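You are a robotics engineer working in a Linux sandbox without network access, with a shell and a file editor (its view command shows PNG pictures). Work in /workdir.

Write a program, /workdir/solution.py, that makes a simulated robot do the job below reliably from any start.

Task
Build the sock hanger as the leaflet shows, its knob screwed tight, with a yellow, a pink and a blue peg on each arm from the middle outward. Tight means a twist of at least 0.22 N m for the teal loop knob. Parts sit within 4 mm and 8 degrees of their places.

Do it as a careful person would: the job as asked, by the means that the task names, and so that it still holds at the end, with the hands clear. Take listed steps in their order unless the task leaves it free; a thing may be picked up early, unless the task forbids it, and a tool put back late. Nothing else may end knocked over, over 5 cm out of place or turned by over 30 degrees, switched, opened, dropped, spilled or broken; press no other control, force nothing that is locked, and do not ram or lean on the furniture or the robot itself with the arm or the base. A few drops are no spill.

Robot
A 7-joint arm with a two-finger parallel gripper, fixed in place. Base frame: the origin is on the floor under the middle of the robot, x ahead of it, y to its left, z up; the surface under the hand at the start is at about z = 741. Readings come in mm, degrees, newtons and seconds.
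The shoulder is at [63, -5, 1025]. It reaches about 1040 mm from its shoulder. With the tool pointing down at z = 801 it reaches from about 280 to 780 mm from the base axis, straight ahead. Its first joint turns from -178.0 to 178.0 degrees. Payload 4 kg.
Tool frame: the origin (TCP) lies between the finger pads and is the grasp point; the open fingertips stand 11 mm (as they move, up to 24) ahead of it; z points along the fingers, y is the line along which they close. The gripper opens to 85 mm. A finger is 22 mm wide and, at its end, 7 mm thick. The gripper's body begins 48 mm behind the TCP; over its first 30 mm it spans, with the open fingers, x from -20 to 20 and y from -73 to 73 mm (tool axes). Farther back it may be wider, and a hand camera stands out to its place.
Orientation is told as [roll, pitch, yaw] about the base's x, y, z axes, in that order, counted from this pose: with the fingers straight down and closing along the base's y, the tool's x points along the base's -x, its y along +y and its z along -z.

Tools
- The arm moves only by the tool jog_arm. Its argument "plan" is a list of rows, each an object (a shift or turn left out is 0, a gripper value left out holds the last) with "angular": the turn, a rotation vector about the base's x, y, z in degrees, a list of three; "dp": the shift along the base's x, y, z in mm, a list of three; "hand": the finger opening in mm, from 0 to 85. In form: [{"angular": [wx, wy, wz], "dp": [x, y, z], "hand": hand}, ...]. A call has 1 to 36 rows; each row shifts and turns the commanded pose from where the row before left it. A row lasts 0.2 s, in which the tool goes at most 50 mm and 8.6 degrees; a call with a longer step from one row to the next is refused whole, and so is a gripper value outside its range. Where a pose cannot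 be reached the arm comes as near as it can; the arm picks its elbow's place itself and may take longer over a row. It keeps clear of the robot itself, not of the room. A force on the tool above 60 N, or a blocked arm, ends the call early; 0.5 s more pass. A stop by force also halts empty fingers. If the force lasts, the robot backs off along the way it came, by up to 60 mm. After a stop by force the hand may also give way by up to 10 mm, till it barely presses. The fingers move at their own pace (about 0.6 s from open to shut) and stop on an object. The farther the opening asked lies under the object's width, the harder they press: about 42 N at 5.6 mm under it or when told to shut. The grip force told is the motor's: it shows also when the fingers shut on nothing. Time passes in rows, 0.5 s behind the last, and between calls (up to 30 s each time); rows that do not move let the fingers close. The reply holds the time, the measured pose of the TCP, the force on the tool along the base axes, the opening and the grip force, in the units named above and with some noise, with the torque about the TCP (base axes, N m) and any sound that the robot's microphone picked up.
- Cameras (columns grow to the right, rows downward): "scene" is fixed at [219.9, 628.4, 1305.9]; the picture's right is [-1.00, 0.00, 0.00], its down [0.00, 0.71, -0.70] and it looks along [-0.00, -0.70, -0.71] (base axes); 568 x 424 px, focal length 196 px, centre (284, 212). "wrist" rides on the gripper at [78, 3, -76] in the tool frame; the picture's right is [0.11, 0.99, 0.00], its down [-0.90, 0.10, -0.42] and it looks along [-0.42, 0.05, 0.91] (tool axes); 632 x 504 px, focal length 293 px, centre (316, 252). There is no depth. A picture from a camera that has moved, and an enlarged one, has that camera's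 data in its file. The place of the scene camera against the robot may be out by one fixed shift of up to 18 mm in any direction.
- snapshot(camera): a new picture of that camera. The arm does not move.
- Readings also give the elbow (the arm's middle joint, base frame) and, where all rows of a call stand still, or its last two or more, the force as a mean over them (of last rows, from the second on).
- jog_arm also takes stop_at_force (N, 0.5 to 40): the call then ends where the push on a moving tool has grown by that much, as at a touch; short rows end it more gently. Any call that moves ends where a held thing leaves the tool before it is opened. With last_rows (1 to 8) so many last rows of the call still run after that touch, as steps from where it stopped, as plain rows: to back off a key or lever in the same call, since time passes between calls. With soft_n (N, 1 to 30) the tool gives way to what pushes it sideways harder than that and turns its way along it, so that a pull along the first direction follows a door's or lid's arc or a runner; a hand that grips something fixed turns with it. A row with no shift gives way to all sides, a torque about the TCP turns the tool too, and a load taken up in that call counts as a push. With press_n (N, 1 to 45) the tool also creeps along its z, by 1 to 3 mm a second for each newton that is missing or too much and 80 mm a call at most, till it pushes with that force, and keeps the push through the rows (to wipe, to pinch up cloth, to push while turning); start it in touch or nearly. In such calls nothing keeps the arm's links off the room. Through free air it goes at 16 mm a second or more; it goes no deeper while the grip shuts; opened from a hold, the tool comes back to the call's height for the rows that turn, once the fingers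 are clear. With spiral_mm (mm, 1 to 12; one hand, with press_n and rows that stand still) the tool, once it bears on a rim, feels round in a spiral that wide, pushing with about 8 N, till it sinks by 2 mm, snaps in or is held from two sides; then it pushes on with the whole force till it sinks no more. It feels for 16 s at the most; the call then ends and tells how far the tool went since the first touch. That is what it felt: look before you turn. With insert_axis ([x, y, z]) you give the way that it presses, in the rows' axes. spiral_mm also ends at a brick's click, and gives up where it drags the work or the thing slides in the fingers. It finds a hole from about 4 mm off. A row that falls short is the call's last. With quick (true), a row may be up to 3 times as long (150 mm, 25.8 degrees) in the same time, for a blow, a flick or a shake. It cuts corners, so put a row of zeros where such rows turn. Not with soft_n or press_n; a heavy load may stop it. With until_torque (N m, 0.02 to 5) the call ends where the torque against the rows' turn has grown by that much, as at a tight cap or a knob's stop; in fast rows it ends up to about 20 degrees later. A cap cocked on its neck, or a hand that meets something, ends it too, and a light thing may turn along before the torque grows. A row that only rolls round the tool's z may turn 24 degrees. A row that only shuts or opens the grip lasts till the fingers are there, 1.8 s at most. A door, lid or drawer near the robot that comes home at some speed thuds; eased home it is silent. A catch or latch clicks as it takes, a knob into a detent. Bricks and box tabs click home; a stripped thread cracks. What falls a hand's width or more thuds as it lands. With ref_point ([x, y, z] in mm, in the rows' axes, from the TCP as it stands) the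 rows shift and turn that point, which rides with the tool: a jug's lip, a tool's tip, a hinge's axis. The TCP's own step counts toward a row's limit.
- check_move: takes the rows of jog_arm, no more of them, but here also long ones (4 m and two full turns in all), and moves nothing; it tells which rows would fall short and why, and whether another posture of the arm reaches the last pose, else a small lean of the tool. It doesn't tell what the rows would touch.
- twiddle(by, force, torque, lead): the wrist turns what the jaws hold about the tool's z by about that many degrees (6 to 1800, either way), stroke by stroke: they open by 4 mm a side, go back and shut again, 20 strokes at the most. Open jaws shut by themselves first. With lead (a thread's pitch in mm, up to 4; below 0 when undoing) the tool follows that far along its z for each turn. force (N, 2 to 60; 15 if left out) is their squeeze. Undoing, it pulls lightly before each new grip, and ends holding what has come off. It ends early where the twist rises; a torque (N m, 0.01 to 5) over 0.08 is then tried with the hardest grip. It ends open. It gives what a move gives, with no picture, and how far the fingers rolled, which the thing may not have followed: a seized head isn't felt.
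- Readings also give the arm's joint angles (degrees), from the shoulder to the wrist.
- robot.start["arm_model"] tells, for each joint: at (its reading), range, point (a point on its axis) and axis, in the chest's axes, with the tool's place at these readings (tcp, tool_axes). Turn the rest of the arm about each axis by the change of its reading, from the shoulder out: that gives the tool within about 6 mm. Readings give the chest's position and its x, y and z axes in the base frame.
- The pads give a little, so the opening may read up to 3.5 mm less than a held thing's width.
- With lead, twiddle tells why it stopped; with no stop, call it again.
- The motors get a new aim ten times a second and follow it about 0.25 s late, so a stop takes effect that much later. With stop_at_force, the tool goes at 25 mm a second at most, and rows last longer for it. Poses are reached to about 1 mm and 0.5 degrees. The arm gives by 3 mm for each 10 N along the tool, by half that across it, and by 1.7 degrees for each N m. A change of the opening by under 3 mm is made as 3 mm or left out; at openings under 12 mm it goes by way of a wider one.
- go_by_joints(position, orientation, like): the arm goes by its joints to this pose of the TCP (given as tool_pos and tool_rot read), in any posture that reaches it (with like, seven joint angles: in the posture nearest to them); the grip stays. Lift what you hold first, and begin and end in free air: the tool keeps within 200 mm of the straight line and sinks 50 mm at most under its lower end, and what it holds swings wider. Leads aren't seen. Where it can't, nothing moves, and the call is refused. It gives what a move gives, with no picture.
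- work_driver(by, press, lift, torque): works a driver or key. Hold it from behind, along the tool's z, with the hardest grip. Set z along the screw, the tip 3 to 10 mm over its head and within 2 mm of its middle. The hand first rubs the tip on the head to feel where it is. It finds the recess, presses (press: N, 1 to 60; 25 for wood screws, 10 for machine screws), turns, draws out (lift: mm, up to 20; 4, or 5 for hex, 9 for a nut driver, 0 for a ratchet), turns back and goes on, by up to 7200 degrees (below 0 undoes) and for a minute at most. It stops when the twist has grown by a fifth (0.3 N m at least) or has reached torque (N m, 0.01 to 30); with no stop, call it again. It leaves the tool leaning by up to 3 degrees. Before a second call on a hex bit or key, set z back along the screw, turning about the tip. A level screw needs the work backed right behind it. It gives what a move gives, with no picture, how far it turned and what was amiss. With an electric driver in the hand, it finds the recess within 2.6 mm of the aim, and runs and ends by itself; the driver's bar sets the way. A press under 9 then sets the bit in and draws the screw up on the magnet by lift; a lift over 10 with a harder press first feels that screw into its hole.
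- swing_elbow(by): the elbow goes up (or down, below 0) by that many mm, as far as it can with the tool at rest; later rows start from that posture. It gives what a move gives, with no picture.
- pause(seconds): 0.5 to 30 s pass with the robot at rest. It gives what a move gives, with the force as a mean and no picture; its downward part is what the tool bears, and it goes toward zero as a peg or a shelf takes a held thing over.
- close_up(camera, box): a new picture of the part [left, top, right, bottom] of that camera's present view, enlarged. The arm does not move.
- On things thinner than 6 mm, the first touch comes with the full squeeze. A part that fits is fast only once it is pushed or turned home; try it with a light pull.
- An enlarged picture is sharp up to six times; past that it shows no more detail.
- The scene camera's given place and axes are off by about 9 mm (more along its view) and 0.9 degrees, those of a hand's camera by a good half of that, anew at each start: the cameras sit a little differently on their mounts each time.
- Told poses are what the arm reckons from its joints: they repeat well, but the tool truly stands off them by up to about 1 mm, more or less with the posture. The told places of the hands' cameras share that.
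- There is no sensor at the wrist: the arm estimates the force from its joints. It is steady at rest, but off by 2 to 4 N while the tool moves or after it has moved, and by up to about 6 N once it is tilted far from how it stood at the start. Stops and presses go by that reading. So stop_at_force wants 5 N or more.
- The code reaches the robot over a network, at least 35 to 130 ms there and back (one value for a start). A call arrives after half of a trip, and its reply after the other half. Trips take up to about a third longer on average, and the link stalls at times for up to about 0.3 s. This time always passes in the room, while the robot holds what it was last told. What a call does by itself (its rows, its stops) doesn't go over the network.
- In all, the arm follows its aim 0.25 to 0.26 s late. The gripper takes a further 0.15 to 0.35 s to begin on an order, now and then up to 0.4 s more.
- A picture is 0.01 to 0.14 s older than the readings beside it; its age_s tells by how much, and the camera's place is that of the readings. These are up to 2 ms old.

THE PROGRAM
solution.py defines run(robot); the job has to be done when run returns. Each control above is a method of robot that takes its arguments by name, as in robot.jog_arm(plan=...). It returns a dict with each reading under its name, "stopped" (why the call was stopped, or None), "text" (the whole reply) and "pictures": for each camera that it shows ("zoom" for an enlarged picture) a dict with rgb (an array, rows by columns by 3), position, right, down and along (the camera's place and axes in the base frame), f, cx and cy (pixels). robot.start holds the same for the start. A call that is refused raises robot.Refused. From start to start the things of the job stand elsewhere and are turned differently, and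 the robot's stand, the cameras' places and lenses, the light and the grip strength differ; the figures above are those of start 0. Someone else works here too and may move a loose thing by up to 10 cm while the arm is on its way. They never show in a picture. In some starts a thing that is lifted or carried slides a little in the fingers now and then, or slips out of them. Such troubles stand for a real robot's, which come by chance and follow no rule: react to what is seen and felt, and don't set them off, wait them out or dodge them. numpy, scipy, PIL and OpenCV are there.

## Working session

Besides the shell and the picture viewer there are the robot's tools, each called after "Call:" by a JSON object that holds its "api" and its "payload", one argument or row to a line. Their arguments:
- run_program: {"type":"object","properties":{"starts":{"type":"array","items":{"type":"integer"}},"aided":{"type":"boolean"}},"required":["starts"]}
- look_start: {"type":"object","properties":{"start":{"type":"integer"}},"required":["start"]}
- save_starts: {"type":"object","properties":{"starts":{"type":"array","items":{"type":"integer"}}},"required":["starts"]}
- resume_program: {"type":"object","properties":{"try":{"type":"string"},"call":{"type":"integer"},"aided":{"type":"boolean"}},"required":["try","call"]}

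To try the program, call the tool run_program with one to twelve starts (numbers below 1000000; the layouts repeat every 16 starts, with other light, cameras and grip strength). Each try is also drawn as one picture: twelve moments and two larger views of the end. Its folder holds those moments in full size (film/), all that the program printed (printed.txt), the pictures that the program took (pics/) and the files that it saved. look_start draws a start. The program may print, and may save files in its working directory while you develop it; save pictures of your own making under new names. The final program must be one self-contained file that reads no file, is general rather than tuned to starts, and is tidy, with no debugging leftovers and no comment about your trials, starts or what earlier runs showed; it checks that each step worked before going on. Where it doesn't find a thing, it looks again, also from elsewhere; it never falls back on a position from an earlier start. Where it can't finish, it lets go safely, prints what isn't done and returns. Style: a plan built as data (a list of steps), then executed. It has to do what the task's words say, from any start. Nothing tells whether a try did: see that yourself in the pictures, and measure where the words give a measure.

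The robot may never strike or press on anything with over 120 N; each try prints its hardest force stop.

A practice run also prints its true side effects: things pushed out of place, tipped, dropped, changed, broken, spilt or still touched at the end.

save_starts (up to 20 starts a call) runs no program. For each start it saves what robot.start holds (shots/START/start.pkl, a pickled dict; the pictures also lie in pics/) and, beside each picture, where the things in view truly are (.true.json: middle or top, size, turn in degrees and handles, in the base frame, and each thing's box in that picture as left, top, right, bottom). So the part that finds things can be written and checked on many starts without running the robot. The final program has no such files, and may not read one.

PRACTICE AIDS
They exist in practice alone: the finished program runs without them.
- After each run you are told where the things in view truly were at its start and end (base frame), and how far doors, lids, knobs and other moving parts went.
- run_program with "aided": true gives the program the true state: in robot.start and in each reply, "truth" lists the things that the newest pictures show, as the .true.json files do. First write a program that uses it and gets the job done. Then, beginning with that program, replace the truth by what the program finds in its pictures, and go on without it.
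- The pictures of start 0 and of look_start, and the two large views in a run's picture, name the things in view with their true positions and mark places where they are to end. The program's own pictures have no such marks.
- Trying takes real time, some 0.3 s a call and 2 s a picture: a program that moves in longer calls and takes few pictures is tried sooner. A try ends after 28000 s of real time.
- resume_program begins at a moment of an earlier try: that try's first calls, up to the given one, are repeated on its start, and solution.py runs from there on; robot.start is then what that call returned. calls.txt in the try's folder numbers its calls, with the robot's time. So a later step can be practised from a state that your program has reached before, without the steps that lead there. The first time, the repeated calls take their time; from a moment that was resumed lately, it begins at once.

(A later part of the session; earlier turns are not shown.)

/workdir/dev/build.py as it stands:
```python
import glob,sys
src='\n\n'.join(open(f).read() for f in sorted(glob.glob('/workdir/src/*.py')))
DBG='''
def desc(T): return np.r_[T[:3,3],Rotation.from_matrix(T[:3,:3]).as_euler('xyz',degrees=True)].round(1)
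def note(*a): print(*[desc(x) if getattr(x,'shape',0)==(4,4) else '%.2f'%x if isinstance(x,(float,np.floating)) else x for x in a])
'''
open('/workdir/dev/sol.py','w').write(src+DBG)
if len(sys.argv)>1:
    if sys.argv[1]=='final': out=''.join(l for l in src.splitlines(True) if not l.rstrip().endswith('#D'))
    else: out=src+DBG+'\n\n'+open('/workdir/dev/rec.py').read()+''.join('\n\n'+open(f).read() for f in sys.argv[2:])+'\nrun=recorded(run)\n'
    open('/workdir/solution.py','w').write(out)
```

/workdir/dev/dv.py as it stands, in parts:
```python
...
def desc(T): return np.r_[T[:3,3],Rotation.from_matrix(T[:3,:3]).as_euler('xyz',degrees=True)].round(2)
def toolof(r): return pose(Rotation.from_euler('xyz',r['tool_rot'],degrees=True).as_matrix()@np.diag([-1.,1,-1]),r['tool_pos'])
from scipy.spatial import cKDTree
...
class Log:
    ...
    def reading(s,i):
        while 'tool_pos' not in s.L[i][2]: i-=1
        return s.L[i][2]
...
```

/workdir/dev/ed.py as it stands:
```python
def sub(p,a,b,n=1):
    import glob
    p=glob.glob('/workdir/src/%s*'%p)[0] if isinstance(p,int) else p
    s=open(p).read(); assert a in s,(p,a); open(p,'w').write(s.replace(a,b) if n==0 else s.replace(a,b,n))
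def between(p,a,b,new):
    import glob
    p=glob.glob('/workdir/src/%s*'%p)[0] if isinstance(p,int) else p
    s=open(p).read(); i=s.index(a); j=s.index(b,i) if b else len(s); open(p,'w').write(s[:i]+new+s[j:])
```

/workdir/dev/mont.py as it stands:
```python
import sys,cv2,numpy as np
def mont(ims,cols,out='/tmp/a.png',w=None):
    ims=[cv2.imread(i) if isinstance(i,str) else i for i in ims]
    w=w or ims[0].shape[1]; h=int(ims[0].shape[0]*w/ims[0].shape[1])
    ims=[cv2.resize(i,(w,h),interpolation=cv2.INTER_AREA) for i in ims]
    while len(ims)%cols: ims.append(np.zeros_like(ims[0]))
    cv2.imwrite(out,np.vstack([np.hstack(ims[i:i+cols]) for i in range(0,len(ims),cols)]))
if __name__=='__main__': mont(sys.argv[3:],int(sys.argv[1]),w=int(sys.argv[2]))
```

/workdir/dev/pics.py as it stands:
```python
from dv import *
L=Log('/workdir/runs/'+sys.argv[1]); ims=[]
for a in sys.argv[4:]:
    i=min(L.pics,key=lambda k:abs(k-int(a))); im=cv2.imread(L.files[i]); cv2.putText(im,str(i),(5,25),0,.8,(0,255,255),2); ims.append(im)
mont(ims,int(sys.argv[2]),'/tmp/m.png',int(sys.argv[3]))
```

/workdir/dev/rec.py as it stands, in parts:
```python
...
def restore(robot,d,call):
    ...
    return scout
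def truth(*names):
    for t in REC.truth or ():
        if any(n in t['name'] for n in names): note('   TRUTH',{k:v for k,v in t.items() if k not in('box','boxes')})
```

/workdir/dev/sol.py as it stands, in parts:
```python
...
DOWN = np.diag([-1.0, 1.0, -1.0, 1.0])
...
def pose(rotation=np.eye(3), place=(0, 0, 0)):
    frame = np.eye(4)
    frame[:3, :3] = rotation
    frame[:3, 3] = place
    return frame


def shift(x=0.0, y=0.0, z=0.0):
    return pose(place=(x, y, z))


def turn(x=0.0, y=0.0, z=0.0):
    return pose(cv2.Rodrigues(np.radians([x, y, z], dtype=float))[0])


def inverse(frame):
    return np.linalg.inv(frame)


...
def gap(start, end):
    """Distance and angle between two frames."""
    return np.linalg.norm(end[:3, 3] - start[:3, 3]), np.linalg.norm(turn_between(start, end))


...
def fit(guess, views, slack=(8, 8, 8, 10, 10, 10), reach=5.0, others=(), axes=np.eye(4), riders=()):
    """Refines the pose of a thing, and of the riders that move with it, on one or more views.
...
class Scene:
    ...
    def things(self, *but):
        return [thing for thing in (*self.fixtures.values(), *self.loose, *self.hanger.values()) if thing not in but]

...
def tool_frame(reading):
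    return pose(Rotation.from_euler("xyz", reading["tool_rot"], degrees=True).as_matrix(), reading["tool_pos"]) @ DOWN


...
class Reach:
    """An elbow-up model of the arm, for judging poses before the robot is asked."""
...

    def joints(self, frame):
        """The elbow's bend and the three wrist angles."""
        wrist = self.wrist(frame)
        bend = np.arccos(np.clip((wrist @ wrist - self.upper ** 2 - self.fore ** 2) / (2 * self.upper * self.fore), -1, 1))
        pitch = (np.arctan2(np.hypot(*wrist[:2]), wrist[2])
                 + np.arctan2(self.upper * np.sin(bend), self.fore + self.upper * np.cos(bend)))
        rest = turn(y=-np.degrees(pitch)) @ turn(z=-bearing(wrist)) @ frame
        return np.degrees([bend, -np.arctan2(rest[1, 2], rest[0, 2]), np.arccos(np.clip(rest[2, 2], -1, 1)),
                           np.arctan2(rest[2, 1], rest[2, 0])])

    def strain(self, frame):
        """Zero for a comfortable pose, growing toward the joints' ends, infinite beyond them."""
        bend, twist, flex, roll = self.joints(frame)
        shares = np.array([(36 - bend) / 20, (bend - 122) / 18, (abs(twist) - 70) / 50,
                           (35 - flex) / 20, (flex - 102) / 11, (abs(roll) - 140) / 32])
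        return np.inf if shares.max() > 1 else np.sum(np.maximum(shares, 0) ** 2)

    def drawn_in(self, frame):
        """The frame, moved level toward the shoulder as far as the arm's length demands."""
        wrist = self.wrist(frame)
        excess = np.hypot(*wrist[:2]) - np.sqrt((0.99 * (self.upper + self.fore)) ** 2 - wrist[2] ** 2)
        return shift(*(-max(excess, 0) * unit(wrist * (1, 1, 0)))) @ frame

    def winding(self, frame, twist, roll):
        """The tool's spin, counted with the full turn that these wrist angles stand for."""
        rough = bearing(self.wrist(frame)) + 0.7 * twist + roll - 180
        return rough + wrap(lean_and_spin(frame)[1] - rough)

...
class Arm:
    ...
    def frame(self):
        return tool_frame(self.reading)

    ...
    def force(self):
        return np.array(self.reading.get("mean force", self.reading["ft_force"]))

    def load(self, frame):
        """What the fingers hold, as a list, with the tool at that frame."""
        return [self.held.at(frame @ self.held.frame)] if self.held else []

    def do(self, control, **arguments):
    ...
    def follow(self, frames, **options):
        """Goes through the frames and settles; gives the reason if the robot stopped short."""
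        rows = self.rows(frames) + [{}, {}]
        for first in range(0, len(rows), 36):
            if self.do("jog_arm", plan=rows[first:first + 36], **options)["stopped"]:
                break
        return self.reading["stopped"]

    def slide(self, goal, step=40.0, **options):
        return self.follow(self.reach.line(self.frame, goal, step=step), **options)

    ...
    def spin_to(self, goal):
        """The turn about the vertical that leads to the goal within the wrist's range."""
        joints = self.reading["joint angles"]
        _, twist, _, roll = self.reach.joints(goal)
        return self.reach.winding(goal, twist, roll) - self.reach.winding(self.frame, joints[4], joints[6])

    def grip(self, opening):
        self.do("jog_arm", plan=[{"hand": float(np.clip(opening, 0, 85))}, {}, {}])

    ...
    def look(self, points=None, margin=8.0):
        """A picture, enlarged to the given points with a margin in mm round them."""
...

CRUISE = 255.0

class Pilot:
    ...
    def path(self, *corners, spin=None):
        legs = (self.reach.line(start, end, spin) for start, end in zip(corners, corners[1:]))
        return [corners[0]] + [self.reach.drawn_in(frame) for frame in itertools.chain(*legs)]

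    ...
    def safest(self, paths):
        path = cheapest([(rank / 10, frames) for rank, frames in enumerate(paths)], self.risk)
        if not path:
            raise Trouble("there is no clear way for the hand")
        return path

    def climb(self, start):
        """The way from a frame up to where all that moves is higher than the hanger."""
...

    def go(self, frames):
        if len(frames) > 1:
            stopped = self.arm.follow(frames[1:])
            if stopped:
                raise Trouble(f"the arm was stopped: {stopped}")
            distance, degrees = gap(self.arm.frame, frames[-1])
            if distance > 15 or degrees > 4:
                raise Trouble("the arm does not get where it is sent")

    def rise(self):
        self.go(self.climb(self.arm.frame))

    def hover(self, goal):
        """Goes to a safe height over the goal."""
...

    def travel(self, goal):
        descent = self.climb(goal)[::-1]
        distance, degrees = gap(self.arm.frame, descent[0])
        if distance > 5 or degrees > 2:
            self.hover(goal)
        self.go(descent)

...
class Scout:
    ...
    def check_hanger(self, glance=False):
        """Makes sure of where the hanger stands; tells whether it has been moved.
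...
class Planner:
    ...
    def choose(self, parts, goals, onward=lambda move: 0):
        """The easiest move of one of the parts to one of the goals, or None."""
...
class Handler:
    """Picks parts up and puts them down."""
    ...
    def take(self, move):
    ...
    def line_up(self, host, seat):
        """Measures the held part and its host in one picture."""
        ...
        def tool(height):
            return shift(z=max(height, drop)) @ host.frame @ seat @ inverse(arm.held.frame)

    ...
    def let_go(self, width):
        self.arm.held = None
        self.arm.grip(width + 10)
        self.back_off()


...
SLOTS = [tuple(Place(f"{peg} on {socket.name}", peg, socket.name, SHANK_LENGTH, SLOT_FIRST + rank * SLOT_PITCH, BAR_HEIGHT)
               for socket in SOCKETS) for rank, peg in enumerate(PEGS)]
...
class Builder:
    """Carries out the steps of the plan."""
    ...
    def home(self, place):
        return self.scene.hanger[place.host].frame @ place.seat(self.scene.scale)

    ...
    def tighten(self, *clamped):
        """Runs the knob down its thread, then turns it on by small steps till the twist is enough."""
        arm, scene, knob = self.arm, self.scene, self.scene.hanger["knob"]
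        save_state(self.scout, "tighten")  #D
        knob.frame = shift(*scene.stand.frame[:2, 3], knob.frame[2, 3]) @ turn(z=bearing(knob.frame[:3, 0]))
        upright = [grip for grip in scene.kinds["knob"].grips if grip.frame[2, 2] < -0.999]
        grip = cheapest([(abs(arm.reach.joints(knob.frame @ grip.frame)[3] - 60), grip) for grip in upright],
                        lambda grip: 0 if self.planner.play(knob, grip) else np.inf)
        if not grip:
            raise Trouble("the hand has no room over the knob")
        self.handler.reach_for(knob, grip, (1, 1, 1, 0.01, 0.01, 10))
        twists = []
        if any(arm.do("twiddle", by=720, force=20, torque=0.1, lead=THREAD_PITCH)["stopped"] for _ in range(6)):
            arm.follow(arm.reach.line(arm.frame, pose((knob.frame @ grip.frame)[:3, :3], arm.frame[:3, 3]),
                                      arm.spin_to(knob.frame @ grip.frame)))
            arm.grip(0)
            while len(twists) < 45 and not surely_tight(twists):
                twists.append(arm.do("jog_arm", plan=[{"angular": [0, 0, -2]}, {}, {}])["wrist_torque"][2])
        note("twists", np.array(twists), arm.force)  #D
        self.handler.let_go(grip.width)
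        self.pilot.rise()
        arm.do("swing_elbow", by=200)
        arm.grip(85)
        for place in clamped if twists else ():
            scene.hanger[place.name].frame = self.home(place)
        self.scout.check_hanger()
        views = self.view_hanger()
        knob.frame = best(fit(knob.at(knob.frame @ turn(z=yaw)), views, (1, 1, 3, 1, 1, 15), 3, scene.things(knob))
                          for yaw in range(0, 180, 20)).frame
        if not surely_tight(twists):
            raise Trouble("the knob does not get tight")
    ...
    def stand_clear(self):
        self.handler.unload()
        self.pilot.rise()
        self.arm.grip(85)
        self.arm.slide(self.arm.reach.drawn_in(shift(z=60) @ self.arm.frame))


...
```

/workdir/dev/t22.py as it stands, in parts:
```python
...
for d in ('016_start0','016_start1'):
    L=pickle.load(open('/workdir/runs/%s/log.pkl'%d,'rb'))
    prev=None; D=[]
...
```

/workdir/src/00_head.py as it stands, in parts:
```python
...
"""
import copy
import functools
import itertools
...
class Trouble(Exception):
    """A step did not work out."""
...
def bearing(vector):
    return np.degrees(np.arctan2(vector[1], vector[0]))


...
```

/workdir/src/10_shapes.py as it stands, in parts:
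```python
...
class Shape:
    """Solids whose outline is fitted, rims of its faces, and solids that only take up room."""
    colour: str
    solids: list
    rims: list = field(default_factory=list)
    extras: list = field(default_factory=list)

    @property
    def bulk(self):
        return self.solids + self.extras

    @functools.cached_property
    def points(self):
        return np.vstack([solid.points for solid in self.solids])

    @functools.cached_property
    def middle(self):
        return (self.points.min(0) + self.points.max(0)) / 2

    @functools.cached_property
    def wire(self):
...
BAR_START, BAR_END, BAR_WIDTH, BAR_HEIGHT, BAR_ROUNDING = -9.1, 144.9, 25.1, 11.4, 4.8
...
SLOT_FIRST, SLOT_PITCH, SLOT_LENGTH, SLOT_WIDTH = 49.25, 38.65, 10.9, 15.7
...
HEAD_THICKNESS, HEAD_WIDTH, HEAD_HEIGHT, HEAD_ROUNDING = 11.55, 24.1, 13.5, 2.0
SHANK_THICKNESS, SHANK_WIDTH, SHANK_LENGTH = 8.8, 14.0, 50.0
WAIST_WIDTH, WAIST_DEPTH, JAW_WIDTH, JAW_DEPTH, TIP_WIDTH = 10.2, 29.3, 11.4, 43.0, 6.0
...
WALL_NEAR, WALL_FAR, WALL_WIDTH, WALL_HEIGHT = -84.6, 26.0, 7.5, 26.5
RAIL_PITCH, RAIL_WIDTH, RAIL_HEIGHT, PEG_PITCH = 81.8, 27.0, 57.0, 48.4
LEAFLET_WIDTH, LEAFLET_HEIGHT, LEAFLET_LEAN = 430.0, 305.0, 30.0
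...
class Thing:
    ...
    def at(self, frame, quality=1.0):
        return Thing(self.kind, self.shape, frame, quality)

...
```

```bash
cd /workdir && python3 - <<'E'
import sys; sys.path.insert(0,'dev')
from ed import *
sub(10,'81.8, 27.0, 57.0, 48.4','81.8, 27.0, 57.6, 48.4')
sub(10,'= 8.8, 14.0, 50.0','= 9.2, 14.0, 50.0')
sub('dev/rec.py','def truth(','''def builder(robot,d,call):
    scout=restore(robot,d,call); b=Builder.__new__(Builder); b.scout=scout; b.arm,b.scene,b.pilot=scout.arm,scout.scene,scout.pilot; b.handler=Handler(scout); b.planner=b.handler.planner
    return b
def truth(''')
E
cat > dev/x_peg.py <<'E'
def run(robot):
    b=builder(robot,'016_start0',241); arm,sc,H=b.arm,b.scene,b.handler; s=sc.scale
    def tr(): return [(t['centre'],t['tilt']) for t in REC.truth if ('hanging peg' in t['name'] and t['centre'][2]>850) or 'stand' in t['name']]
    def vh(points):
        view=arm.look(np.vstack([arm.load(arm.frame)[0].points,points])); held=view.blockers.pop()
        seen=fit(held,[view],(2,.7,.3,2,2,.5),2,sc.things(),view.tool); note('held',inverse(held.frame)@seen.frame,seen.quality)
        view.blockers.append(seen); arm.held=held.at(inverse(view.tool)@seen.frame); return view
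    H.view_held=vh
    for place,stops in ((SLOTS[0][0],(30,18,6)),(SLOTS[2][1],(9,3))):
        host=sc.hanger[place.host]
        move=b.planner.choose([p for p in sc.loose if p.kind==place.kind],[b.home(place)@turn(z=a) for a in (0,180)]); H.take(move)
        seat=inverse(host.frame)@move.goal; tool=lambda h: shift(z=h)@host.frame@seat@inverse(arm.held.frame)
        b.pilot.hover(tool(66)); b.scout.check_hanger(); b.pilot.travel(tool(66))
        for h in (57,53): H.line_up(host,seat); arm.slide(tool(h),5)
        for h in list(range(48,2,-3))+[2,1,0,-1,-2]:
            arm.slide(tool(h),3); note('at',h,inverse(host.frame@seat)@arm.frame@arm.held.frame,arm.force,arm.reading.get('sound'),tr())
            if arm.force[2]>14: break
            if h in stops:
                held=arm.held; arm.held=None; arm.grip(22); arm.do('pause',seconds=1); z0=tr(); note('released',z0); arm.look(held.at(arm.frame@held.frame).points,15)
                arm.grip(0); note('again',arm.opening,tr())
                if arm.opening<8: break
                arm.held=held
        H.let_go(12); note('let go',tr()); sc.hanger[place.name]=move.part.at(host.frame@seat); arm.look(sc.hanger[place.name].points,15)
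        b.pilot.rise()
    # tipping
    host=sc.hanger['arm 1']; f=host.frame@shift(s*(SLOT_FIRST+2*SLOT_PITCH),0,s*BAR_HEIGHT+24)
    f=min((f@turn(z=a)@DOWN for a in (90,-90)),key=lambda f:abs(arm.reach.joints(f)[3]))
    arm.grip(0); b.pilot.travel(shift(z=30)@f)
    for h in (4,2,1,0,-1,-2,-3,-4,-5,-6,-8,-10,-12,-8,-4,0,4,30):
        arm.slide(shift(z=h)@f,3); note('press',h,(arm.frame-f)[2,3],arm.force,arm.reading.get('sound'),tr()[-3:])
    b.stand_clear()
E
python3 dev/build.py dev dev/x_peg.py
```

```text
(no output)
```

Call:
{"api": "resume_program", "payload": {
  "try": "016_start0",
  "call": 241,
  "aided": true
}}

```text
start 0: the program ran to its end; ended at 666 s after 71 calls; force stops 0; side effects: socks peg blue3 is still touched; picture: runs/017_start0/film.png
truly, at the start (base frame, mm): sock hanger stand middle [478.0, 185.0, 838.0], turned -121.0 degrees; teal hanger arm middle [538.0, 578.0, 772.0], turned 1.0 degrees; teal hanger arm middle [517.0, 518.0, 772.0], turned -13.0 degrees; teal hanger arm middle [515.0, 463.0, 772.0], turned 0.0 degrees; teal hanger arm middle [493.0, 413.0, 772.0], turned -13.0 degrees; white hub cover middle [664.0, 506.0, 763.0], turned 47.0 degrees; teal loop knob middle [637.0, 412.0, 773.0], turned 55.0 degrees; yellow hanging peg middle [563.0, -141.0, 790.0], turned 71.0 degrees; yellow hanging peg middle [392.0, -140.0, 790.0], turned -116.0 degrees; yellow hanging peg middle [499.0, -71.0, 790.0], turned 73.0 degrees; yellow hanging peg middle [591.0, -49.0, 790.0], turned 73.0 degrees; pink hanging peg middle [420.0, -47.0, 790.0], turned -103.0 degrees; pink hanging peg middle [549.0, -187.0, 790.0], turned 73.0 degrees; pink hanging peg middle [406.0, -94.0, 790.0], turned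 66.0 degrees; pink hanging peg middle [513.0, -25.0, 790.0], turned 73.0 degrees; blue hanging peg middle [470.0, -163.0, 790.0], turned 74.0 degrees
truly, at the end (base frame, mm): sock hanger stand middle [478.0, 185.0, 838.0], turned -121.0 degrees; teal hanger arm middle [456.0, 274.0, 895.0], turned 104.0 degrees; teal hanger arm middle [389.0, 165.0, 895.0], turned -167.0 degrees; teal hanger arm middle [499.0, 97.0, 895.0], turned -77.0 degrees; teal hanger arm middle [566.0, 206.0, 895.0], turned 13.0 degrees; white hub cover middle [477.0, 186.0, 917.0], turned -137.0 degrees; teal loop knob middle [478.0, 185.0, 943.0], turned 75.0 degrees; yellow hanging peg middle [563.0, -141.0, 790.0], turned 71.0 degrees; yellow hanging peg middle [392.0, -140.0, 790.0], turned -116.0 degrees; yellow hanging peg middle [548.0, 201.0, 899.0], turned 14.0 degrees; yellow hanging peg middle [591.0, -49.0, 790.0], turned 73.0 degrees; pink hanging peg middle [420.0, -47.0, 790.0], turned -102.0 degrees; pink hanging peg middle [549.0, -187.0, 790.0], turned 73.0 degrees; pink hanging peg middle [406.0, -94.0, 790.0], turned 66.0 degrees; pink hanging peg middle [512.0, -25.0, 790.0], turned 73.0 degrees; blue hanging peg middle [470.0, -163.0, 790.0], turned 74.0 degrees
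CRASH
```

```bash
cd /workdir && cat runs/017_start0/out.txt | cut -c1-220
```

```text
[2] take yellow peg [499.6 -70.5 806.9   0.   -0.   73.1] grip [   0.     0.    26.5 -180.     0.   -90. ] 11.55 0.00 10
[5]   hanger [-0.1 -0.1 -0.   0.  -0.  -0. ] 1.00
[7]   seen [-0.4  0.6  0.   0.   0.   0.5] 0.99
[12]   shut 11.50 [ 0.1 -0.3 -0.3  0.1 -0.3 -0.4] [-0.78  1.24  0.97]
[13]   lifted 11.50 [-0.06 -0.25  0.67] None
[16]   hanger [-0.5  0.2 -0.   0.  -0.   0. ] 0.93
[18] held [ 0.5  0.7  0.  -1.   0.6 -0. ] 0.88
[18]   host [ 0.1 -0.4  0.1 -0.1  0.1  0. ] 0.94
[20] held [ 0.1  0.  -0.   0.1  0.3  0.1] 0.93
[20]   host [-0.1  0.1  0.  -0.   0.1  0. ] 0.99
[22] at 48 [ 0.3 -0.  48.2 -0.1 -0.1 -0.3] [ 1.72 -0.84  0.33] None [([478.0, 185.0, 838.0], 0), ([549.0, 202.0, 943.0], 1)]
[23] at 45 [-0.4  0.  44.5 -0.1 -0.1  0.1] [ 0.59 -0.64  0.63] None [([478.0, 185.0, 838.0], 0), ([548.0, 201.0, 940.0], 1)]
[24] at 42 [-0.6 -0.2 42.4 -0.1 -0.1  0.1] [ 0.64 -0.79  1.68] None [([478.0, 185.0, 838.0], 0), ([548.0, 201.0, 938.0], 1)]
[25] at 39 [-0.5 -0.2 38.9  0.4  0.3  0.1] [-0.19 -1.    1.89] None [([478.0, 185.0, 838.0], 0), ([548.0, 201.0, 934.0], 1)]
[26] at 36 [-0.2  0.4 36.7 -0.1 -0.1  0.1] [-0.74  0.16  3.44] None [([478.0, 185.0, 838.0], 0), ([548.0, 202.0, 932.0], 1)]
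[27] at 33 [-0.  -0.1 32.9 -0.1 -0.1  0.1] [0.17 1.2  3.43] None [([478.0, 185.0, 838.0], 0), ([548.0, 201.0, 928.0], 1)]
[28] at 30 [ 0.3  0.1 31.3  0.1 -0.3 -0.2] [-0.04  0.41  5.14] None [([478.0, 185.0, 838.0], 0), ([548.0, 202.0, 927.0], 1)]
[30] released [([478.0, 185.0, 838.0], 0), ([548.0, 202.0, 927.0], 1)]
[32] again 11.50 [([478.0, 185.0, 838.0], 0), ([548.0, 202.0, 927.0], 1)]
[33] at 27 [-0.3  0.5 29.   0.1 -0.3 -0.1] [0.34 0.29 5.74] None [([478.0, 185.0, 838.0], 0), ([548.0, 202.0, 926.0], 2)]
[34] at 24 [-0.1 -0.5 24.3 -0.3  0.1  0.4] [-0.2   1.79  5.28] None [([478.0, 185.0, 838.0], 0), ([549.0, 201.0, 921.0], 1)]
[35] at 21 [ 0.1 -0.3 21.3  0.2 -0.3  0.1] [-0.06 -1.33  4.87] None [([478.0, 185.0, 838.0], 0), ([549.0, 201.0, 919.0], 2)]
[36] at 18 [ 0.3  0.5 18.3  0.2 -0.1 -0.5] [ 0.45 -1.47  5.2 ] None [([478.0, 185.0, 838.0], 0), ([549.0, 202.0, 916.0], 1)]
[38] released [([478.0, 185.0, 838.0], 0), ([549.0, 202.0, 916.0], 2)]
[40] again 11.50 [([478.0, 185.0, 838.0], 0), ([548.0, 202.0, 916.0], 2)]
[41] at 15 [-0.2  0.4 15.5 -0.3  0.  -0. ] [-1.01  0.74  2.19] None [([478.0, 185.0, 838.0], 0), ([548.0, 202.0, 915.0], 1)]
[42] at 12 [ 0.3  0.  13.2  0.2 -0.3  0.6] [0.25 1.64 5.41] None [([478.0, 185.0, 838.0], 0), ([549.0, 201.0, 913.0], 2)]
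[43] at 9 [ 0.3 -0.2  9.  -0.   0.2 -0.5] [-0.27  3.74  6.91] None [([478.0, 185.0, 838.0], 0), ([549.0, 201.0, 909.0], 1)]
[44] at 6 [-0.2  0.2  6.4 -0.   0.  -0. ] [1.87 1.94 5.81] None [([478.0, 185.0, 838.0], 0), ([548.0, 201.0, 906.0], 1)]
[46] released [([478.0, 185.0, 838.0], 0), ([548.0, 201.0, 906.0], 1)]
[48] again 11.50 [([478.0, 185.0, 838.0], 0), ([548.0, 201.0, 906.0], 2)]
[49] at 3 [ 0.7  0.2  2.9  0.  -0.2  0.5] [1.45 2.29 4.09] None [([478.0, 185.0, 838.0], 0), ([549.0, 202.0, 903.0], 2)]
[50] at 2 [ 0.2  0.   2.  -0.1 -0.1  0.1] [1.7  1.98 3.9 ] None [([478.0, 185.0, 838.0], 0), ([549.0, 201.0, 902.0], 2)]
[51] at 1 [ 0.1 -0.1  1.5  0.1  0.  -0.4] [1.48 1.42 4.42] None [([478.0, 185.0, 838.0], 0), ([549.0, 201.0, 901.0], 1)]
[52] at 0 [-0.2 -0.2  0.1  0.1 -0.3  0.1] [2.09 2.58 5.85] None [([478.0, 185.0, 838.0], 0), ([548.0, 201.0, 900.0], 2)]
[53] at -1 [-0.2 -0.1 -1.7 -0.1  0.2  0.1] [1.29 1.54 5.81] None [([478.0, 185.0, 838.0], 0), ([548.0, 201.0, 898.0], 1)]
[54] at -2 [-0.2 -0.1 -1.7 -0.1  0.2  0.1] [1.17 1.64 6.05] None [([478.0, 185.0, 838.0], 0), ([548.0, 201.0, 898.0], 1)]
[56] let go [([478.0, 185.0, 838.0], 0), ([548.0, 201.0, 899.0], 1)]
[58] take blue peg [435.4  -0.4 807.    0.   -0.   73.1] grip [   0.     0.    26.5 -180.     0.   -90. ] 11.55 0.00 10
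[61]   hanger [ 0.2 -0.4 -0.   0.   0.  -0. ] 0.99
[63]   seen [-0.7  0.8  0.   0.   0.   5.3] 0.73
[68]   shut 11.50 [ 0.6  0.3 -0.5  0.4  0.2 -0. ] [1.51 0.79 3.25]
[69]   lifted 11.50 [ 1.01 -0.98  1.7 ] None
[71] CRASH Traceback (most recent call last):
  File "solution.py", line 1879, in wrapped
    try: run(rec)
         ~~~^^^^^
  File "solution.py", line 1918, in run
    b.pilot.hover(tool(66)); b.scout.check_hanger(); b.pilot.travel(tool(66))
    ~~~~~~~~~~~~~^^^^^^^^^^
  File "solution.py", line 1168, in hover
    self.go(self.safest(paths))
    ~~~~~~~^^^^^^^^^^^^^^^^^^^^
  File "solution.py", line 1155, in go
    raise Trouble("the arm does not get where it is sent")
<run_path>.Trouble: the arm does not get where it is sent
```

```bash
cd /workdir && cat > dev/t23.py <<'E'
from dv import *
for d,a,b in (('017_start0',68,71),('016_start0',554,557),('016_start6',336,345)):
    L=pickle.load(open('/workdir/runs/%s/log.pkl'%d,'rb')); R=Reach(L[0][2]); prev=None
    for i in range(a,b+1):
        n,kw,r=L[i]
        if 'tool_pos' not in r: continue
        F=tool_frame(r)
        if n=='jog_arm' and prev is not None:
            G=prev.copy()
            for x in kw['plan']: G=pose(turn(*x.get('angular',(0,0,0)))[:3,:3]@G[:3,:3],G[:3,3]+x.get('dp',(0,0,0)))
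            print(d,i,len(kw['plan']),r['tool_pos'],r['tool_rot'],'gap',np.round(gap(F,G),1),r['joint angles'],'model',R.joints(G)); 
            if gap(F,G)[1]>3: print('    ',r['text'][-400:].replace('\n',' | '))
        prev=F
E
python3 dev/t23.py; python3 dev/pics.py 017_start0 4 480 31 39 47 57
```

```text
017_start0 69 8 [434.2, -0.2, 892.2] [-0.4, 0.2, 168.4] gap [1.3 0. ] [128.9, -40.2, 106.0, 115.1, 45.1, 60.6, -55.9] model [113.44  -0.49  45.91 -10.78]
017_start0 70 8 [434.3, -0.5, 1072.6] [-0.4, 0.2, 168.4] gap [0.5 0. ] [118.9, -29.1, 89.8, 93.6, 29.0, 86.6, -42.4] model [ 92.11  -0.36  78.9  -11.21]
017_start0 71 13 [442.6, 287.5, 1072.3] [-0.3, 0.4, -169.9] gap [44.4  3.4] [175.5, -46.7, 89.7, 74.4, 48.0, 100.4, -64.1] model [ 66.26  -0.1   86.34 -27.29]
     _force: 42.0 | joint angles: [175.5, -46.7, 89.7, 74.4, 48.0, 100.4, -64.1] | elbow: [362.1, -12.0, 1318.0] | out of reach, approached as far as the arm can: row 9 (row 9: joint 1 at its end (1 is at the shoulder); short by 7.0 mm and 1.0 degrees) | joints allow a turn about the tool's z of: [110.0, -240.0] | chest position: [0.1, -0.0, 1024.8] | chest axes: [[1.0, 0.0, 0.0], [0.0, 1.0, 0.0], [0.0, 0.0, 1.0]]
016_start0 555 8 [422.1, -46.7, 892.1] [0.2, 0.1, 167.1] gap [0.5 0. ] [121.3, -65.3, 79.1, 116.6, 63.4, 88.2, -72.7] model [115.     0.29  45.47  -6.  ]
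016_start0 556 8 [421.9, -46.6, 1072.1] [0.2, 0.2, 167.1] gap [0.3 0.1] [118.2, -48.9, 67.9, 94.9, 46.0, 103.2, -59.7] model [93.42  0.21 78.86 -5.77]
016_start0 557 13 [454.7, 275.8, 1071.6] [1.0, -0.2, -171.1] gap [20.1  1.5] [175.5, -48.0, 89.4, 72.6, 49.7, 103.0, -63.8] model [ 67.95   0.9   86.72 -26.91]
016_start6 337 4 [385.2, -38.5, 1047.5] [-8.5, 42.2, -99.6] gap [0.5 0.2] [-175.4, -33.6, -111.1, 97.1, -44.2, 113.9, 154.5] model [ 98.5  -31.78  92.23 127.79]
016_start6 339 29 [268.0, 223.6, 1050.0] [11.8, 30.3, 163.9] gap [46.8 19.1] [-83.1, -87.3, -23.0, 107.2, -48.9, 117.5, 17.3] model [  98.12   31.45   92.62 -127.55]
     .3 | grasp_force: 0.2 | joint angles: [-83.1, -87.3, -23.0, 107.2, -48.9, 117.5, 17.3] | elbow: [3.0, 416.9, 1042.0] | out of reach, approached as far as the arm can: row 23 (row 23: the arm would meet the robot's body; short by 7.0 mm and 3.0 degrees) | joints allow a turn about the tool's z of: [190.0, 0.0] | chest position: [-0.0, 0.2, 1024.8] | chest axes: [[1.0, 0.0, 0.0], [0.0, 1.0, 0.0], [0.0, 0.0, 1.0]]
016_start6 340 3 [269.1, 223.9, 1049.9] [11.9, 30.4, 163.9] gap [1.1 0.1] [-83.2, -87.3, -23.0, 107.1, -48.9, 117.5, 17.2] model [ 107.8    29.31   81.58 -104.35]
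016_start6 342 8 [267.6, 225.6, 1049.9] [11.7, 30.9, 163.3] gap [44.  18.4] [-83.0, -87.8, -22.7, 106.9, -49.0, 117.8, 16.4] model [  98.19   31.4    92.64 -127.63]
     85.3 | grasp_force: 0.0 | joint angles: [-83.0, -87.8, -22.7, 106.9, -49.0, 117.8, 16.4] | elbow: [2.9, 417.1, 1038.9] | out of reach, approached as far as the arm can: row 2 (row 2: the arm would meet the robot's body; short by 9.0 mm and 4.0 degrees) | joints allow a turn about the tool's z of: [190.0, 0.0] | chest position: [-0.0, 0.2, 1024.8] | chest axes: [[1.0, 0.0, 0.0], [0.0, 1.0, 0.0], [0.0, 0.0, 1.0]]
016_start6 343 3 [267.6, 225.5, 1049.9] [11.7, 30.9, 163.3] gap [0.1 0. ] [-83.0, -87.7, -22.7, 106.9, -49.0, 117.8, 16.4] model [ 107.54   29.59   81.92 -105.55]
016_start6 345 8 [266.6, 227.7, 1050.1] [12.1, 31.5, 162.5] gap [41.8 17.3] [-82.3, -88.1, -23.3, 106.2, -48.7, 117.4, 14.3] model [  98.21   31.39   92.65 -127.65]
     5.3 | grasp_force: 0.1 | joint angles: [-82.3, -88.1, -23.3, 106.2, -48.7, 117.4, 14.3] | elbow: [-2.0, 416.0, 1036.0] | out of reach, approached as far as the arm can: row 2 (row 2: the arm would meet the robot's body; short by 8.0 mm and 3.0 degrees) | joints allow a turn about the tool's z of: [190.0, 0.0] | chest position: [-0.0, 0.2, 1024.8] | chest axes: [[1.0, 0.0, 0.0], [0.0, 1.0, 0.0], [0.0, 0.0, 1.0]]
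```

View /tmp/m.png

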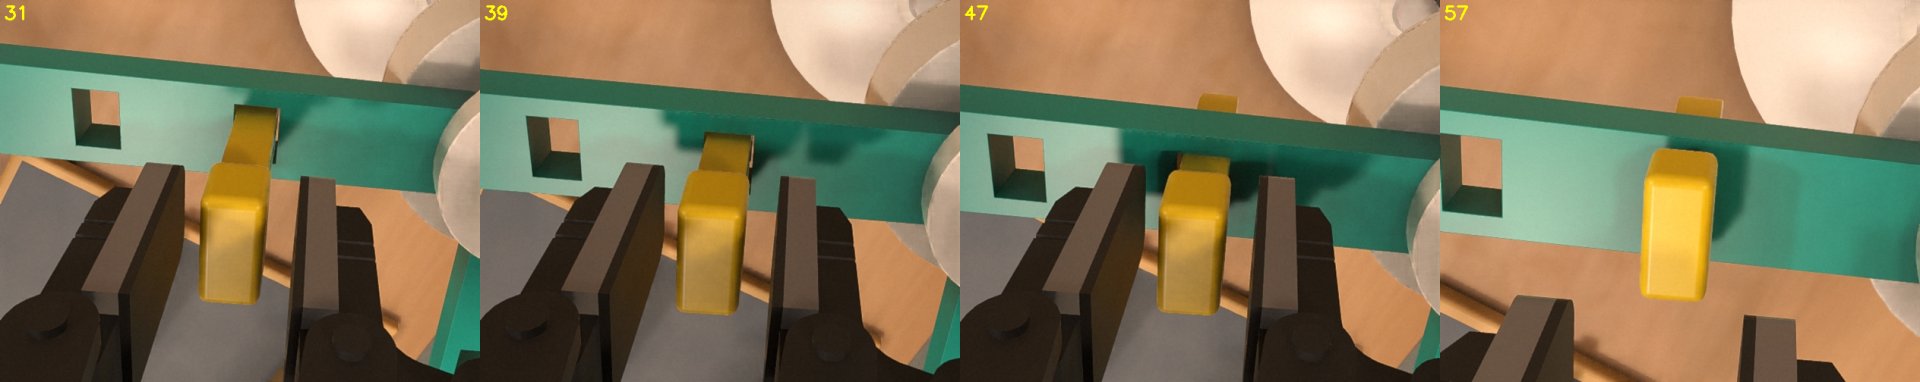

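```bash
cd /workdir && cat > dev/t23.py <<'E'
import pickle,numpy as np
for d in ('016_start0','016_start6'):
    L=pickle.load(open('/workdir/runs/%s/log.pkl'%d,'rb')); last=999; print(d)
    for i,(n,kw,r) in enumerate(L[:560]):
        if 'joint angles' in r and abs(r['joint angles'][2]-last)>22:
            last=r['joint angles'][2]; print(i,n[:5],np.round(r['tool_pos']).astype(int),np.round(r['joint angles']).astype(int))
print(L[0][2]['arm_model'])
E
python3 dev/t23.py
```

```text
016_start0
0 start [ 435  278 1084] [ 29  22 -12  72   4  86 140]
9 jog_a [ 580    9 1132] [ 7 21 10 65 -5 84 94]
21 jog_a [ 358  230 1042] [  37    3  -30  116   43   60 -155]
35 jog_a [ 434  559 1016] [ 70  47   8  46  18  79 -50]
41 jog_a [ 487  556 1019] [ 55  61 -18  13  27 101 124]
51 jog_a [ 462  248 1040] [ 37  22  19  83 -20  77 -91]
68 jog_a [ 482  528 1020] [ 52  56 -22  24  30  98 108]
79 jog_a [ 414  170 1042] [26 21  3 82 -3 89 -9]
95 jog_a [ 527  466 1018] [ 42  60 -26  16  24 106 131]
122 jog_a [ 486  417 1018] [ 41  50   4  36 -13 102 -52]
149 jog_a [ 636  505 1014] [ 45  57 -18  28  35  78 130]
186 jog_a [ 477  181 1024] [ 33  19  24  90 -21  71 -95]
201 jog_a [ 478  187 1014] [ 17  22 -10  85   4  73  56]
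209 twidd [478 186 952] [  49   28   39   93  -19   66 -105]
212 jog_a [479 186 949] [23 25 -2 92  1 62 56]
240 jog_a [ 472   12 1067] [113 -40 109  88  -5  80  55]
243 jog_a [ 500  -71 1018] [142 -23 142  88  15  74 -19]
271 jog_a [ 563 -140 1018] [129 -46 107  72  44  91 -32]
308 jog_a [ 350  132 1098] [115 -41  37 121  49  78 -62]
332 jog_a [ 511  338 1025] [  9  24 -17  93 -31  46  39]
336 jog_a [ 401 -171 1011] [-43  10   5 107 -29  65 108]
340 jog_a [ 584  -15 1012] [  18   50   34   45   -7  107 -124]
344 jog_a [ 582  256 1006] [ 30  40   8  57  -5  84 -59]
372 jog_a [  81  260 1014] [  62    5  -47  114   22   76 -127]
373 jog_a [ 252  152 1016] [  35    4  -22  112   16   79 -109]
377 jog_a [ 290   -2 1016] [  2  -2  24 117 -16  76 -18]
443 jog_a [ 349  144 1099] [ 20 -20  -5 119  -1  50 -32]
445 jog_a [ 347  304 1064] [ 49  30 -38  85  49 102 -97]
447 jog_a [ 415 -158 1012] [ 77 -27 100 108   4  57  75]
451 jog_a [ 589    5 1011] [ 176  -51  147   44   36  112 -146]
457 jog_a [ 499  -70 1019] [124 -40  99  88  40  86 -44]
468 jog_a [ 407  170 1071] [152 -46  74  92  44 100  28]
494 jog_a [ 394 -140  888] [106 -38 107 118  44  58 -38]
546 jog_a [ 421  -47 1019] [121 -58  66 102  52 103 -71]
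557 jog_a [ 455  276 1072] [176 -48  89  73  50 103 -64]
016_start6
0 start [ 447  310 1044] [ 36  26  -5  73   2  81 140]
9 jog_a [ 580    9 1131] [12 21 17 66 -7 84 95]
19 jog_a [ 398   88 1021] [ 19  25  45 100 -41  97 -30]
23 jog_a [ 279  129 1051] [ 22 -29  -8 132   0  47 -97]
29 jog_a [ 530 -198  999] [-66  63 -73  58  18  95  94]
43 jog_a [ 284  381 1014] [ 47  20 -39 100  40  68 -48]
62 jog_a [ 236  578 1025] [ 86  60 -17  27  50 113 -54]
64 jog_a [ 371  400 1012] [ 20  46 -65  67  34  91  79]
75 jog_a [ 440  200 1050] [ 71  49   9  94  60 104 125]
77 jog_a [ 354    3 1164] [ 48 -11  62  94 -16  91 127]
79 jog_a [ 168  259 1077] [  84   18  -27  103   37  103 -154]
81 jog_a [ 416  203 1052] [ 71  46   5  96  58 105 103]
107 jog_a [ 341  198 1029] [ 73   7  43 104  -5  71 -86]
123 jog_a [ 331  598 1006] [ 69  55  18  26 -15 100 -34]
133 jog_a [ 415   84 1027] [ 52  11  47 101  -9  71 -59]
149 jog_a [ 480  506 1007] [ 52  60  21  15 -21 108 -23]
176 jog_a [ 474  593 1003] [ 58  61  -1  14   9  95 135]
186 jog_a [ 388  182 1007] [ 67   8  53 109 -19  61 -78]
236 jog_a [ 380  140 1004] [ 37   8  16 106  -3  66  58]
244 twidd [379 140 939] [  72   20   63  115  -21   58 -102]
247 jog_a [379 140 935] [ 43  14  23 114  -7  54  62]
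269 jog_a [ 250  268 1049] [  52   27  -47   97   42  104 -143]
279 jog_a [ 385  -40 1050] [-82  52 -92  96  10  81  74]
281 jog_a [ 247  267 1050] [ -91  -19 -169   98   31   89 -122]
283 jog_a [569 -32 995] [-162  -35 -137   75  -23   79 -102]
307 jog_a [ 416   42 1002] [-102  -18 -113  111    9   56  -87]
314 jog_a [577 112 998] [-126  -56  -80   89  -68   90   52]
318 jog_a [ 627    3 1012] [-176  -56 -116   52  -72  117   95]
322 jog_a [ 657  -57 1006] [-144  -79  -66   54  -55   98  -50]
328 jog_a [ 656 -188 1003] [-176  -62  -92   44  -65  105  -37]
339 jog_a [ 268  224 1050] [-83 -87 -23 107 -49 118  17]
{'at': [35.71, 26.26, -4.7, 72.84, 2.09, 80.94, 139.77], 'range': [[-175.0, 175.0], [-126.0, 126.0], [-175.0, 175.0], [2.0, 145.0], [-175.0, 175.0], [-117.0, 117.0], [-175.0, 175.0]], 'point': [[60.0, 0.0, -128.4], [63.1, -4.4, 0.0], [142.4, 44.8, 188.7], [213.9, 104.0, 377.6], [366.9, 241.9, 345.1], [446.7, 309.7, 328.5], [446.6, 309.9, 161.1]], 'axis': [[0.0, 0.0, 1.0], [-0.5837, 0.812, 0.0], [-0.3592, -0.2583, -0.8968], [-0.6414, 0.7664, 0.0362], [-0.7537, -0.6382, 0.1568], [-0.6462, 0.7632, 0.0002], [-0.0004, -0.0006, 1.0]], 'slides': [False, False, False, False, False, False, False], 'tcp': [446.7, 310.0, 19.0], 'tool_axes': [[-1.0, -0.0004, -0.0004], [-0.0004, 1.0, 0.0006], [0.0004, 0.0006, -1.0]]}
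```

```bash
cd /workdir && python3 - <<'E'
import sys; sys.path.insert(0,'dev')
from ed import *
between(40,'    def joints(self, frame):','    def strain(','''    def joints(self, frame):
        wrist = self.wrist(frame)
        bend = np.arccos(np.clip((wrist @ wrist - self.upper ** 2 - self.fore ** 2) / (2 * self.upper * self.fore), -1, 1))
        pitch = (np.arctan2(np.hypot(*wrist[:2]), wrist[2])
                 + np.arctan2(self.upper * np.sin(bend), self.fore + self.upper * np.cos(bend)))
        rest = turn(y=-np.degrees(pitch)) @ turn(z=-bearing(wrist)) @ frame
        return np.degrees([np.arctan2(wrist[1], wrist[0]), pitch - bend, 0, bend, -np.arctan2(rest[1, 2], rest[0, 2]),
                           np.arccos(np.clip(rest[2, 2], -1, 1)), np.arctan2(rest[2, 1], rest[2, 0])])

''')
sub(40,'bend, twist, flex, roll = self.joints(frame)','bend, twist, flex, roll = self.joints(frame)[3:]')
sub(40,'''    def winding(self, frame, twist, roll):
        """The tool's spin, counted with the full turn that these wrist angles stand for."""
        rough = bearing(self.wrist(frame)) + 0.7 * twist + roll - 180''','''    def winding(self, frame, joints):
        """The tool's spin, counted with the full turn that these joint angles stand for."""
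        rough = bearing(self.wrist(frame)) + 0.7 * joints[4] + joints[6] - 180''')
between(40,'        joints = self.reading["joint angles"]','    def grip(','''        return self.reach.winding(goal, self.reach.joints(goal)) - self.reach.winding(self.frame, self.reading["joint angles"])

    def by_joints(self, goal):
        """Goes to the goal, if the robot finds a way, and ends with the elbow up."""
        orientation = Rotation.from_matrix((goal @ DOWN)[:3, :3]).as_euler("xyz", degrees=True)
        with contextlib.suppress(self.robot.Refused):
            self.reading = self.robot.go_by_joints(position=goal[:3, 3].tolist(), orientation=orientation.tolist(),
                                                   like=self.reach.joints(goal).tolist())
        note("  by joints", self.reading["joint angles"], self.reach.joints(goal), REC.log[-1][2].get("refused"))  #D

''')
sub(40,'''    def load(self, frame):''','''    @property
    def wound_up(self):
        """Whether the elbow has drifted far to one side."""
        return abs(self.reading["joint angles"][2]) > 40

    def load(self, frame):''')
sub('src/00_head.py','import copy\n','import contextlib\nimport copy\n')
sub(80,'arm.reach.joints(knob.frame @ grip.frame)[3]','arm.reach.joints(knob.frame @ grip.frame)[6]')
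sub(80,'''        arm.do("swing_elbow", by=200)\n''','')
between(50,'    def go(self, frames):','    def travel(','''    def near(self, goal):
        distance, degrees = gap(self.arm.frame, goal)
        return distance < 15 and degrees < 4

    def go(self, frames, strict=True):
        if len(frames) > 1:
            stopped = self.arm.follow(frames[1:])
            if stopped:
                raise Trouble(f"the arm was stopped: {stopped}")
            if strict and not self.near(frames[-1]):
                raise Trouble("the arm does not get where it is sent")

    def rise(self):
        self.go(self.climb(self.arm.frame))

    def hover(self, goal):
        """Goes to a safe height over the goal; by the joints, high up, if the straight way winds the arm up."""
        self.rise()
        start, end = self.arm.frame, self.climb(goal)[-1]
        spin, paths = self.arm.spin_to(end), []
        for extra in (0, 40, 80, 130, 180):
            up, over = (self.reach.drawn_in(shift(z=extra) @ frame) for frame in (start, end))
            paths.append(self.path(start, up)[:-1] + self.path(up, over, spin=spin) + self.path(over, end)[1:])
        self.go(self.safest(paths), strict=False)
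        if self.arm.wound_up or not self.near(end):
            self.go(self.path(self.arm.frame, shift(z=HEADROOM) @ self.arm.frame), strict=False)
            self.arm.by_joints(self.reach.drawn_in(shift(z=HEADROOM) @ end))
            self.go(self.path(self.arm.frame, end))

''')
sub(50,'CRUISE = 255.0','CRUISE, HEADROOM = 255.0, 80.0')
sub('dev/x_peg.py','((SLOTS[0][0],(30,18,6)),(SLOTS[2][1],(9,3)))','((SLOTS[2][1],(9,)),(SLOTS[2][3],()),(SLOTS[2][2],()),(SLOTS[1][1],()))')
sub('dev/x_peg.py','list(range(48,2,-3))+[2,1,0,-1,-2]','[48,45,42,39,35,30,24,16,9,4,1,0,-1,-2,-3]')
sub('dev/x_peg.py','joints(f)[3]','joints(f)[6]')
sub('dev/x_peg.py',"arm.force,arm.reading.get('sound'),tr())","arm.force,arm.reading.get('sound'),tr()[0][1],min(tr(),key=lambda t:np.linalg.norm(t[0]-arm.frame[:3,3])))")
sub('dev/x_peg.py',"tr()[-3:]","tr()[:2]")
E
python3 dev/build.py dev dev/x_peg.py
```

```text
(no output)
```

Call:
{"api": "resume_program", "payload": {
  "try": "016_start0",
  "call": 241,
  "aided": true
}}

```text
start 0: the program ran to its end; ended at 837 s after 185 calls; force stops 0; side effects: none; picture: runs/018_start0/film.png
truly, at the start (base frame, mm): sock hanger stand middle [478.0, 185.0, 838.0], turned -121.0 degrees; teal hanger arm middle [538.0, 578.0, 772.0], turned 1.0 degrees; teal hanger arm middle [517.0, 518.0, 772.0], turned -13.0 degrees; teal hanger arm middle [515.0, 463.0, 772.0], turned 0.0 degrees; teal hanger arm middle [493.0, 413.0, 772.0], turned -13.0 degrees; white hub cover middle [664.0, 506.0, 763.0], turned 47.0 degrees; teal loop knob middle [637.0, 412.0, 773.0], turned 55.0 degrees; yellow hanging peg middle [563.0, -141.0, 790.0], turned 71.0 degrees; yellow hanging peg middle [392.0, -140.0, 790.0],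 turned -116.0 degrees; yellow hanging peg middle [499.0, -71.0, 790.0], turned 73.0 degrees; yellow hanging peg middle [591.0, -49.0, 790.0], turned 73.0 degrees; pink hanging peg middle [420.0, -47.0, 790.0], turned -103.0 degrees; pink hanging peg middle [549.0, -187.0, 790.0], turned 73.0 degrees; pink hanging peg middle [406.0, -94.0, 790.0], turned 66.0 degrees; pink hanging peg middle [513.0, -25.0, 790.0], turned 73.0 degrees; blue hanging peg middle [470.0, -163.0, 790.0], turned 74.0 degrees
truly, at the end (base frame, mm): sock hanger stand middle [477.0, 185.0, 838.0], turned -121.0 degrees; teal hanger arm middle [456.0, 274.0, 895.0], turned 104.0 degrees; teal hanger arm middle [389.0, 165.0, 895.0], turned -167.0 degrees; teal hanger arm middle [498.0, 97.0, 895.0], turned -77.0 degrees; teal hanger arm middle [566.0, 206.0, 895.0], turned 13.0 degrees; white hub cover middle [477.0, 186.0, 917.0], turned -137.0 degrees; teal loop knob middle [477.0, 185.0, 943.0], turned 76.0 degrees; yellow hanging peg middle [563.0, -141.0, 790.0], turned 71.0 degrees; yellow hanging peg middle [393.0, -140.0, 790.0], turned -116.0 degrees; yellow hanging peg middle [499.0, -71.0, 790.0], turned 73.0 degrees; yellow hanging peg middle [591.0, -49.0, 790.0], turned 73.0 degrees; pink hanging peg middle [421.0, -47.0, 790.0], turned -103.0 degrees; pink hanging peg middle [451.0, 293.0, 895.0], turned 103.0 degrees; pink hanging peg middle [407.0, -94.0, 790.0], turned 66.0 degrees; pink hanging peg middle [513.0, -25.0, 790.0], turned 73.0 degrees; blue hanging peg middle [512.0, 40.0, 894.0], turned 102.0 degrees
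```

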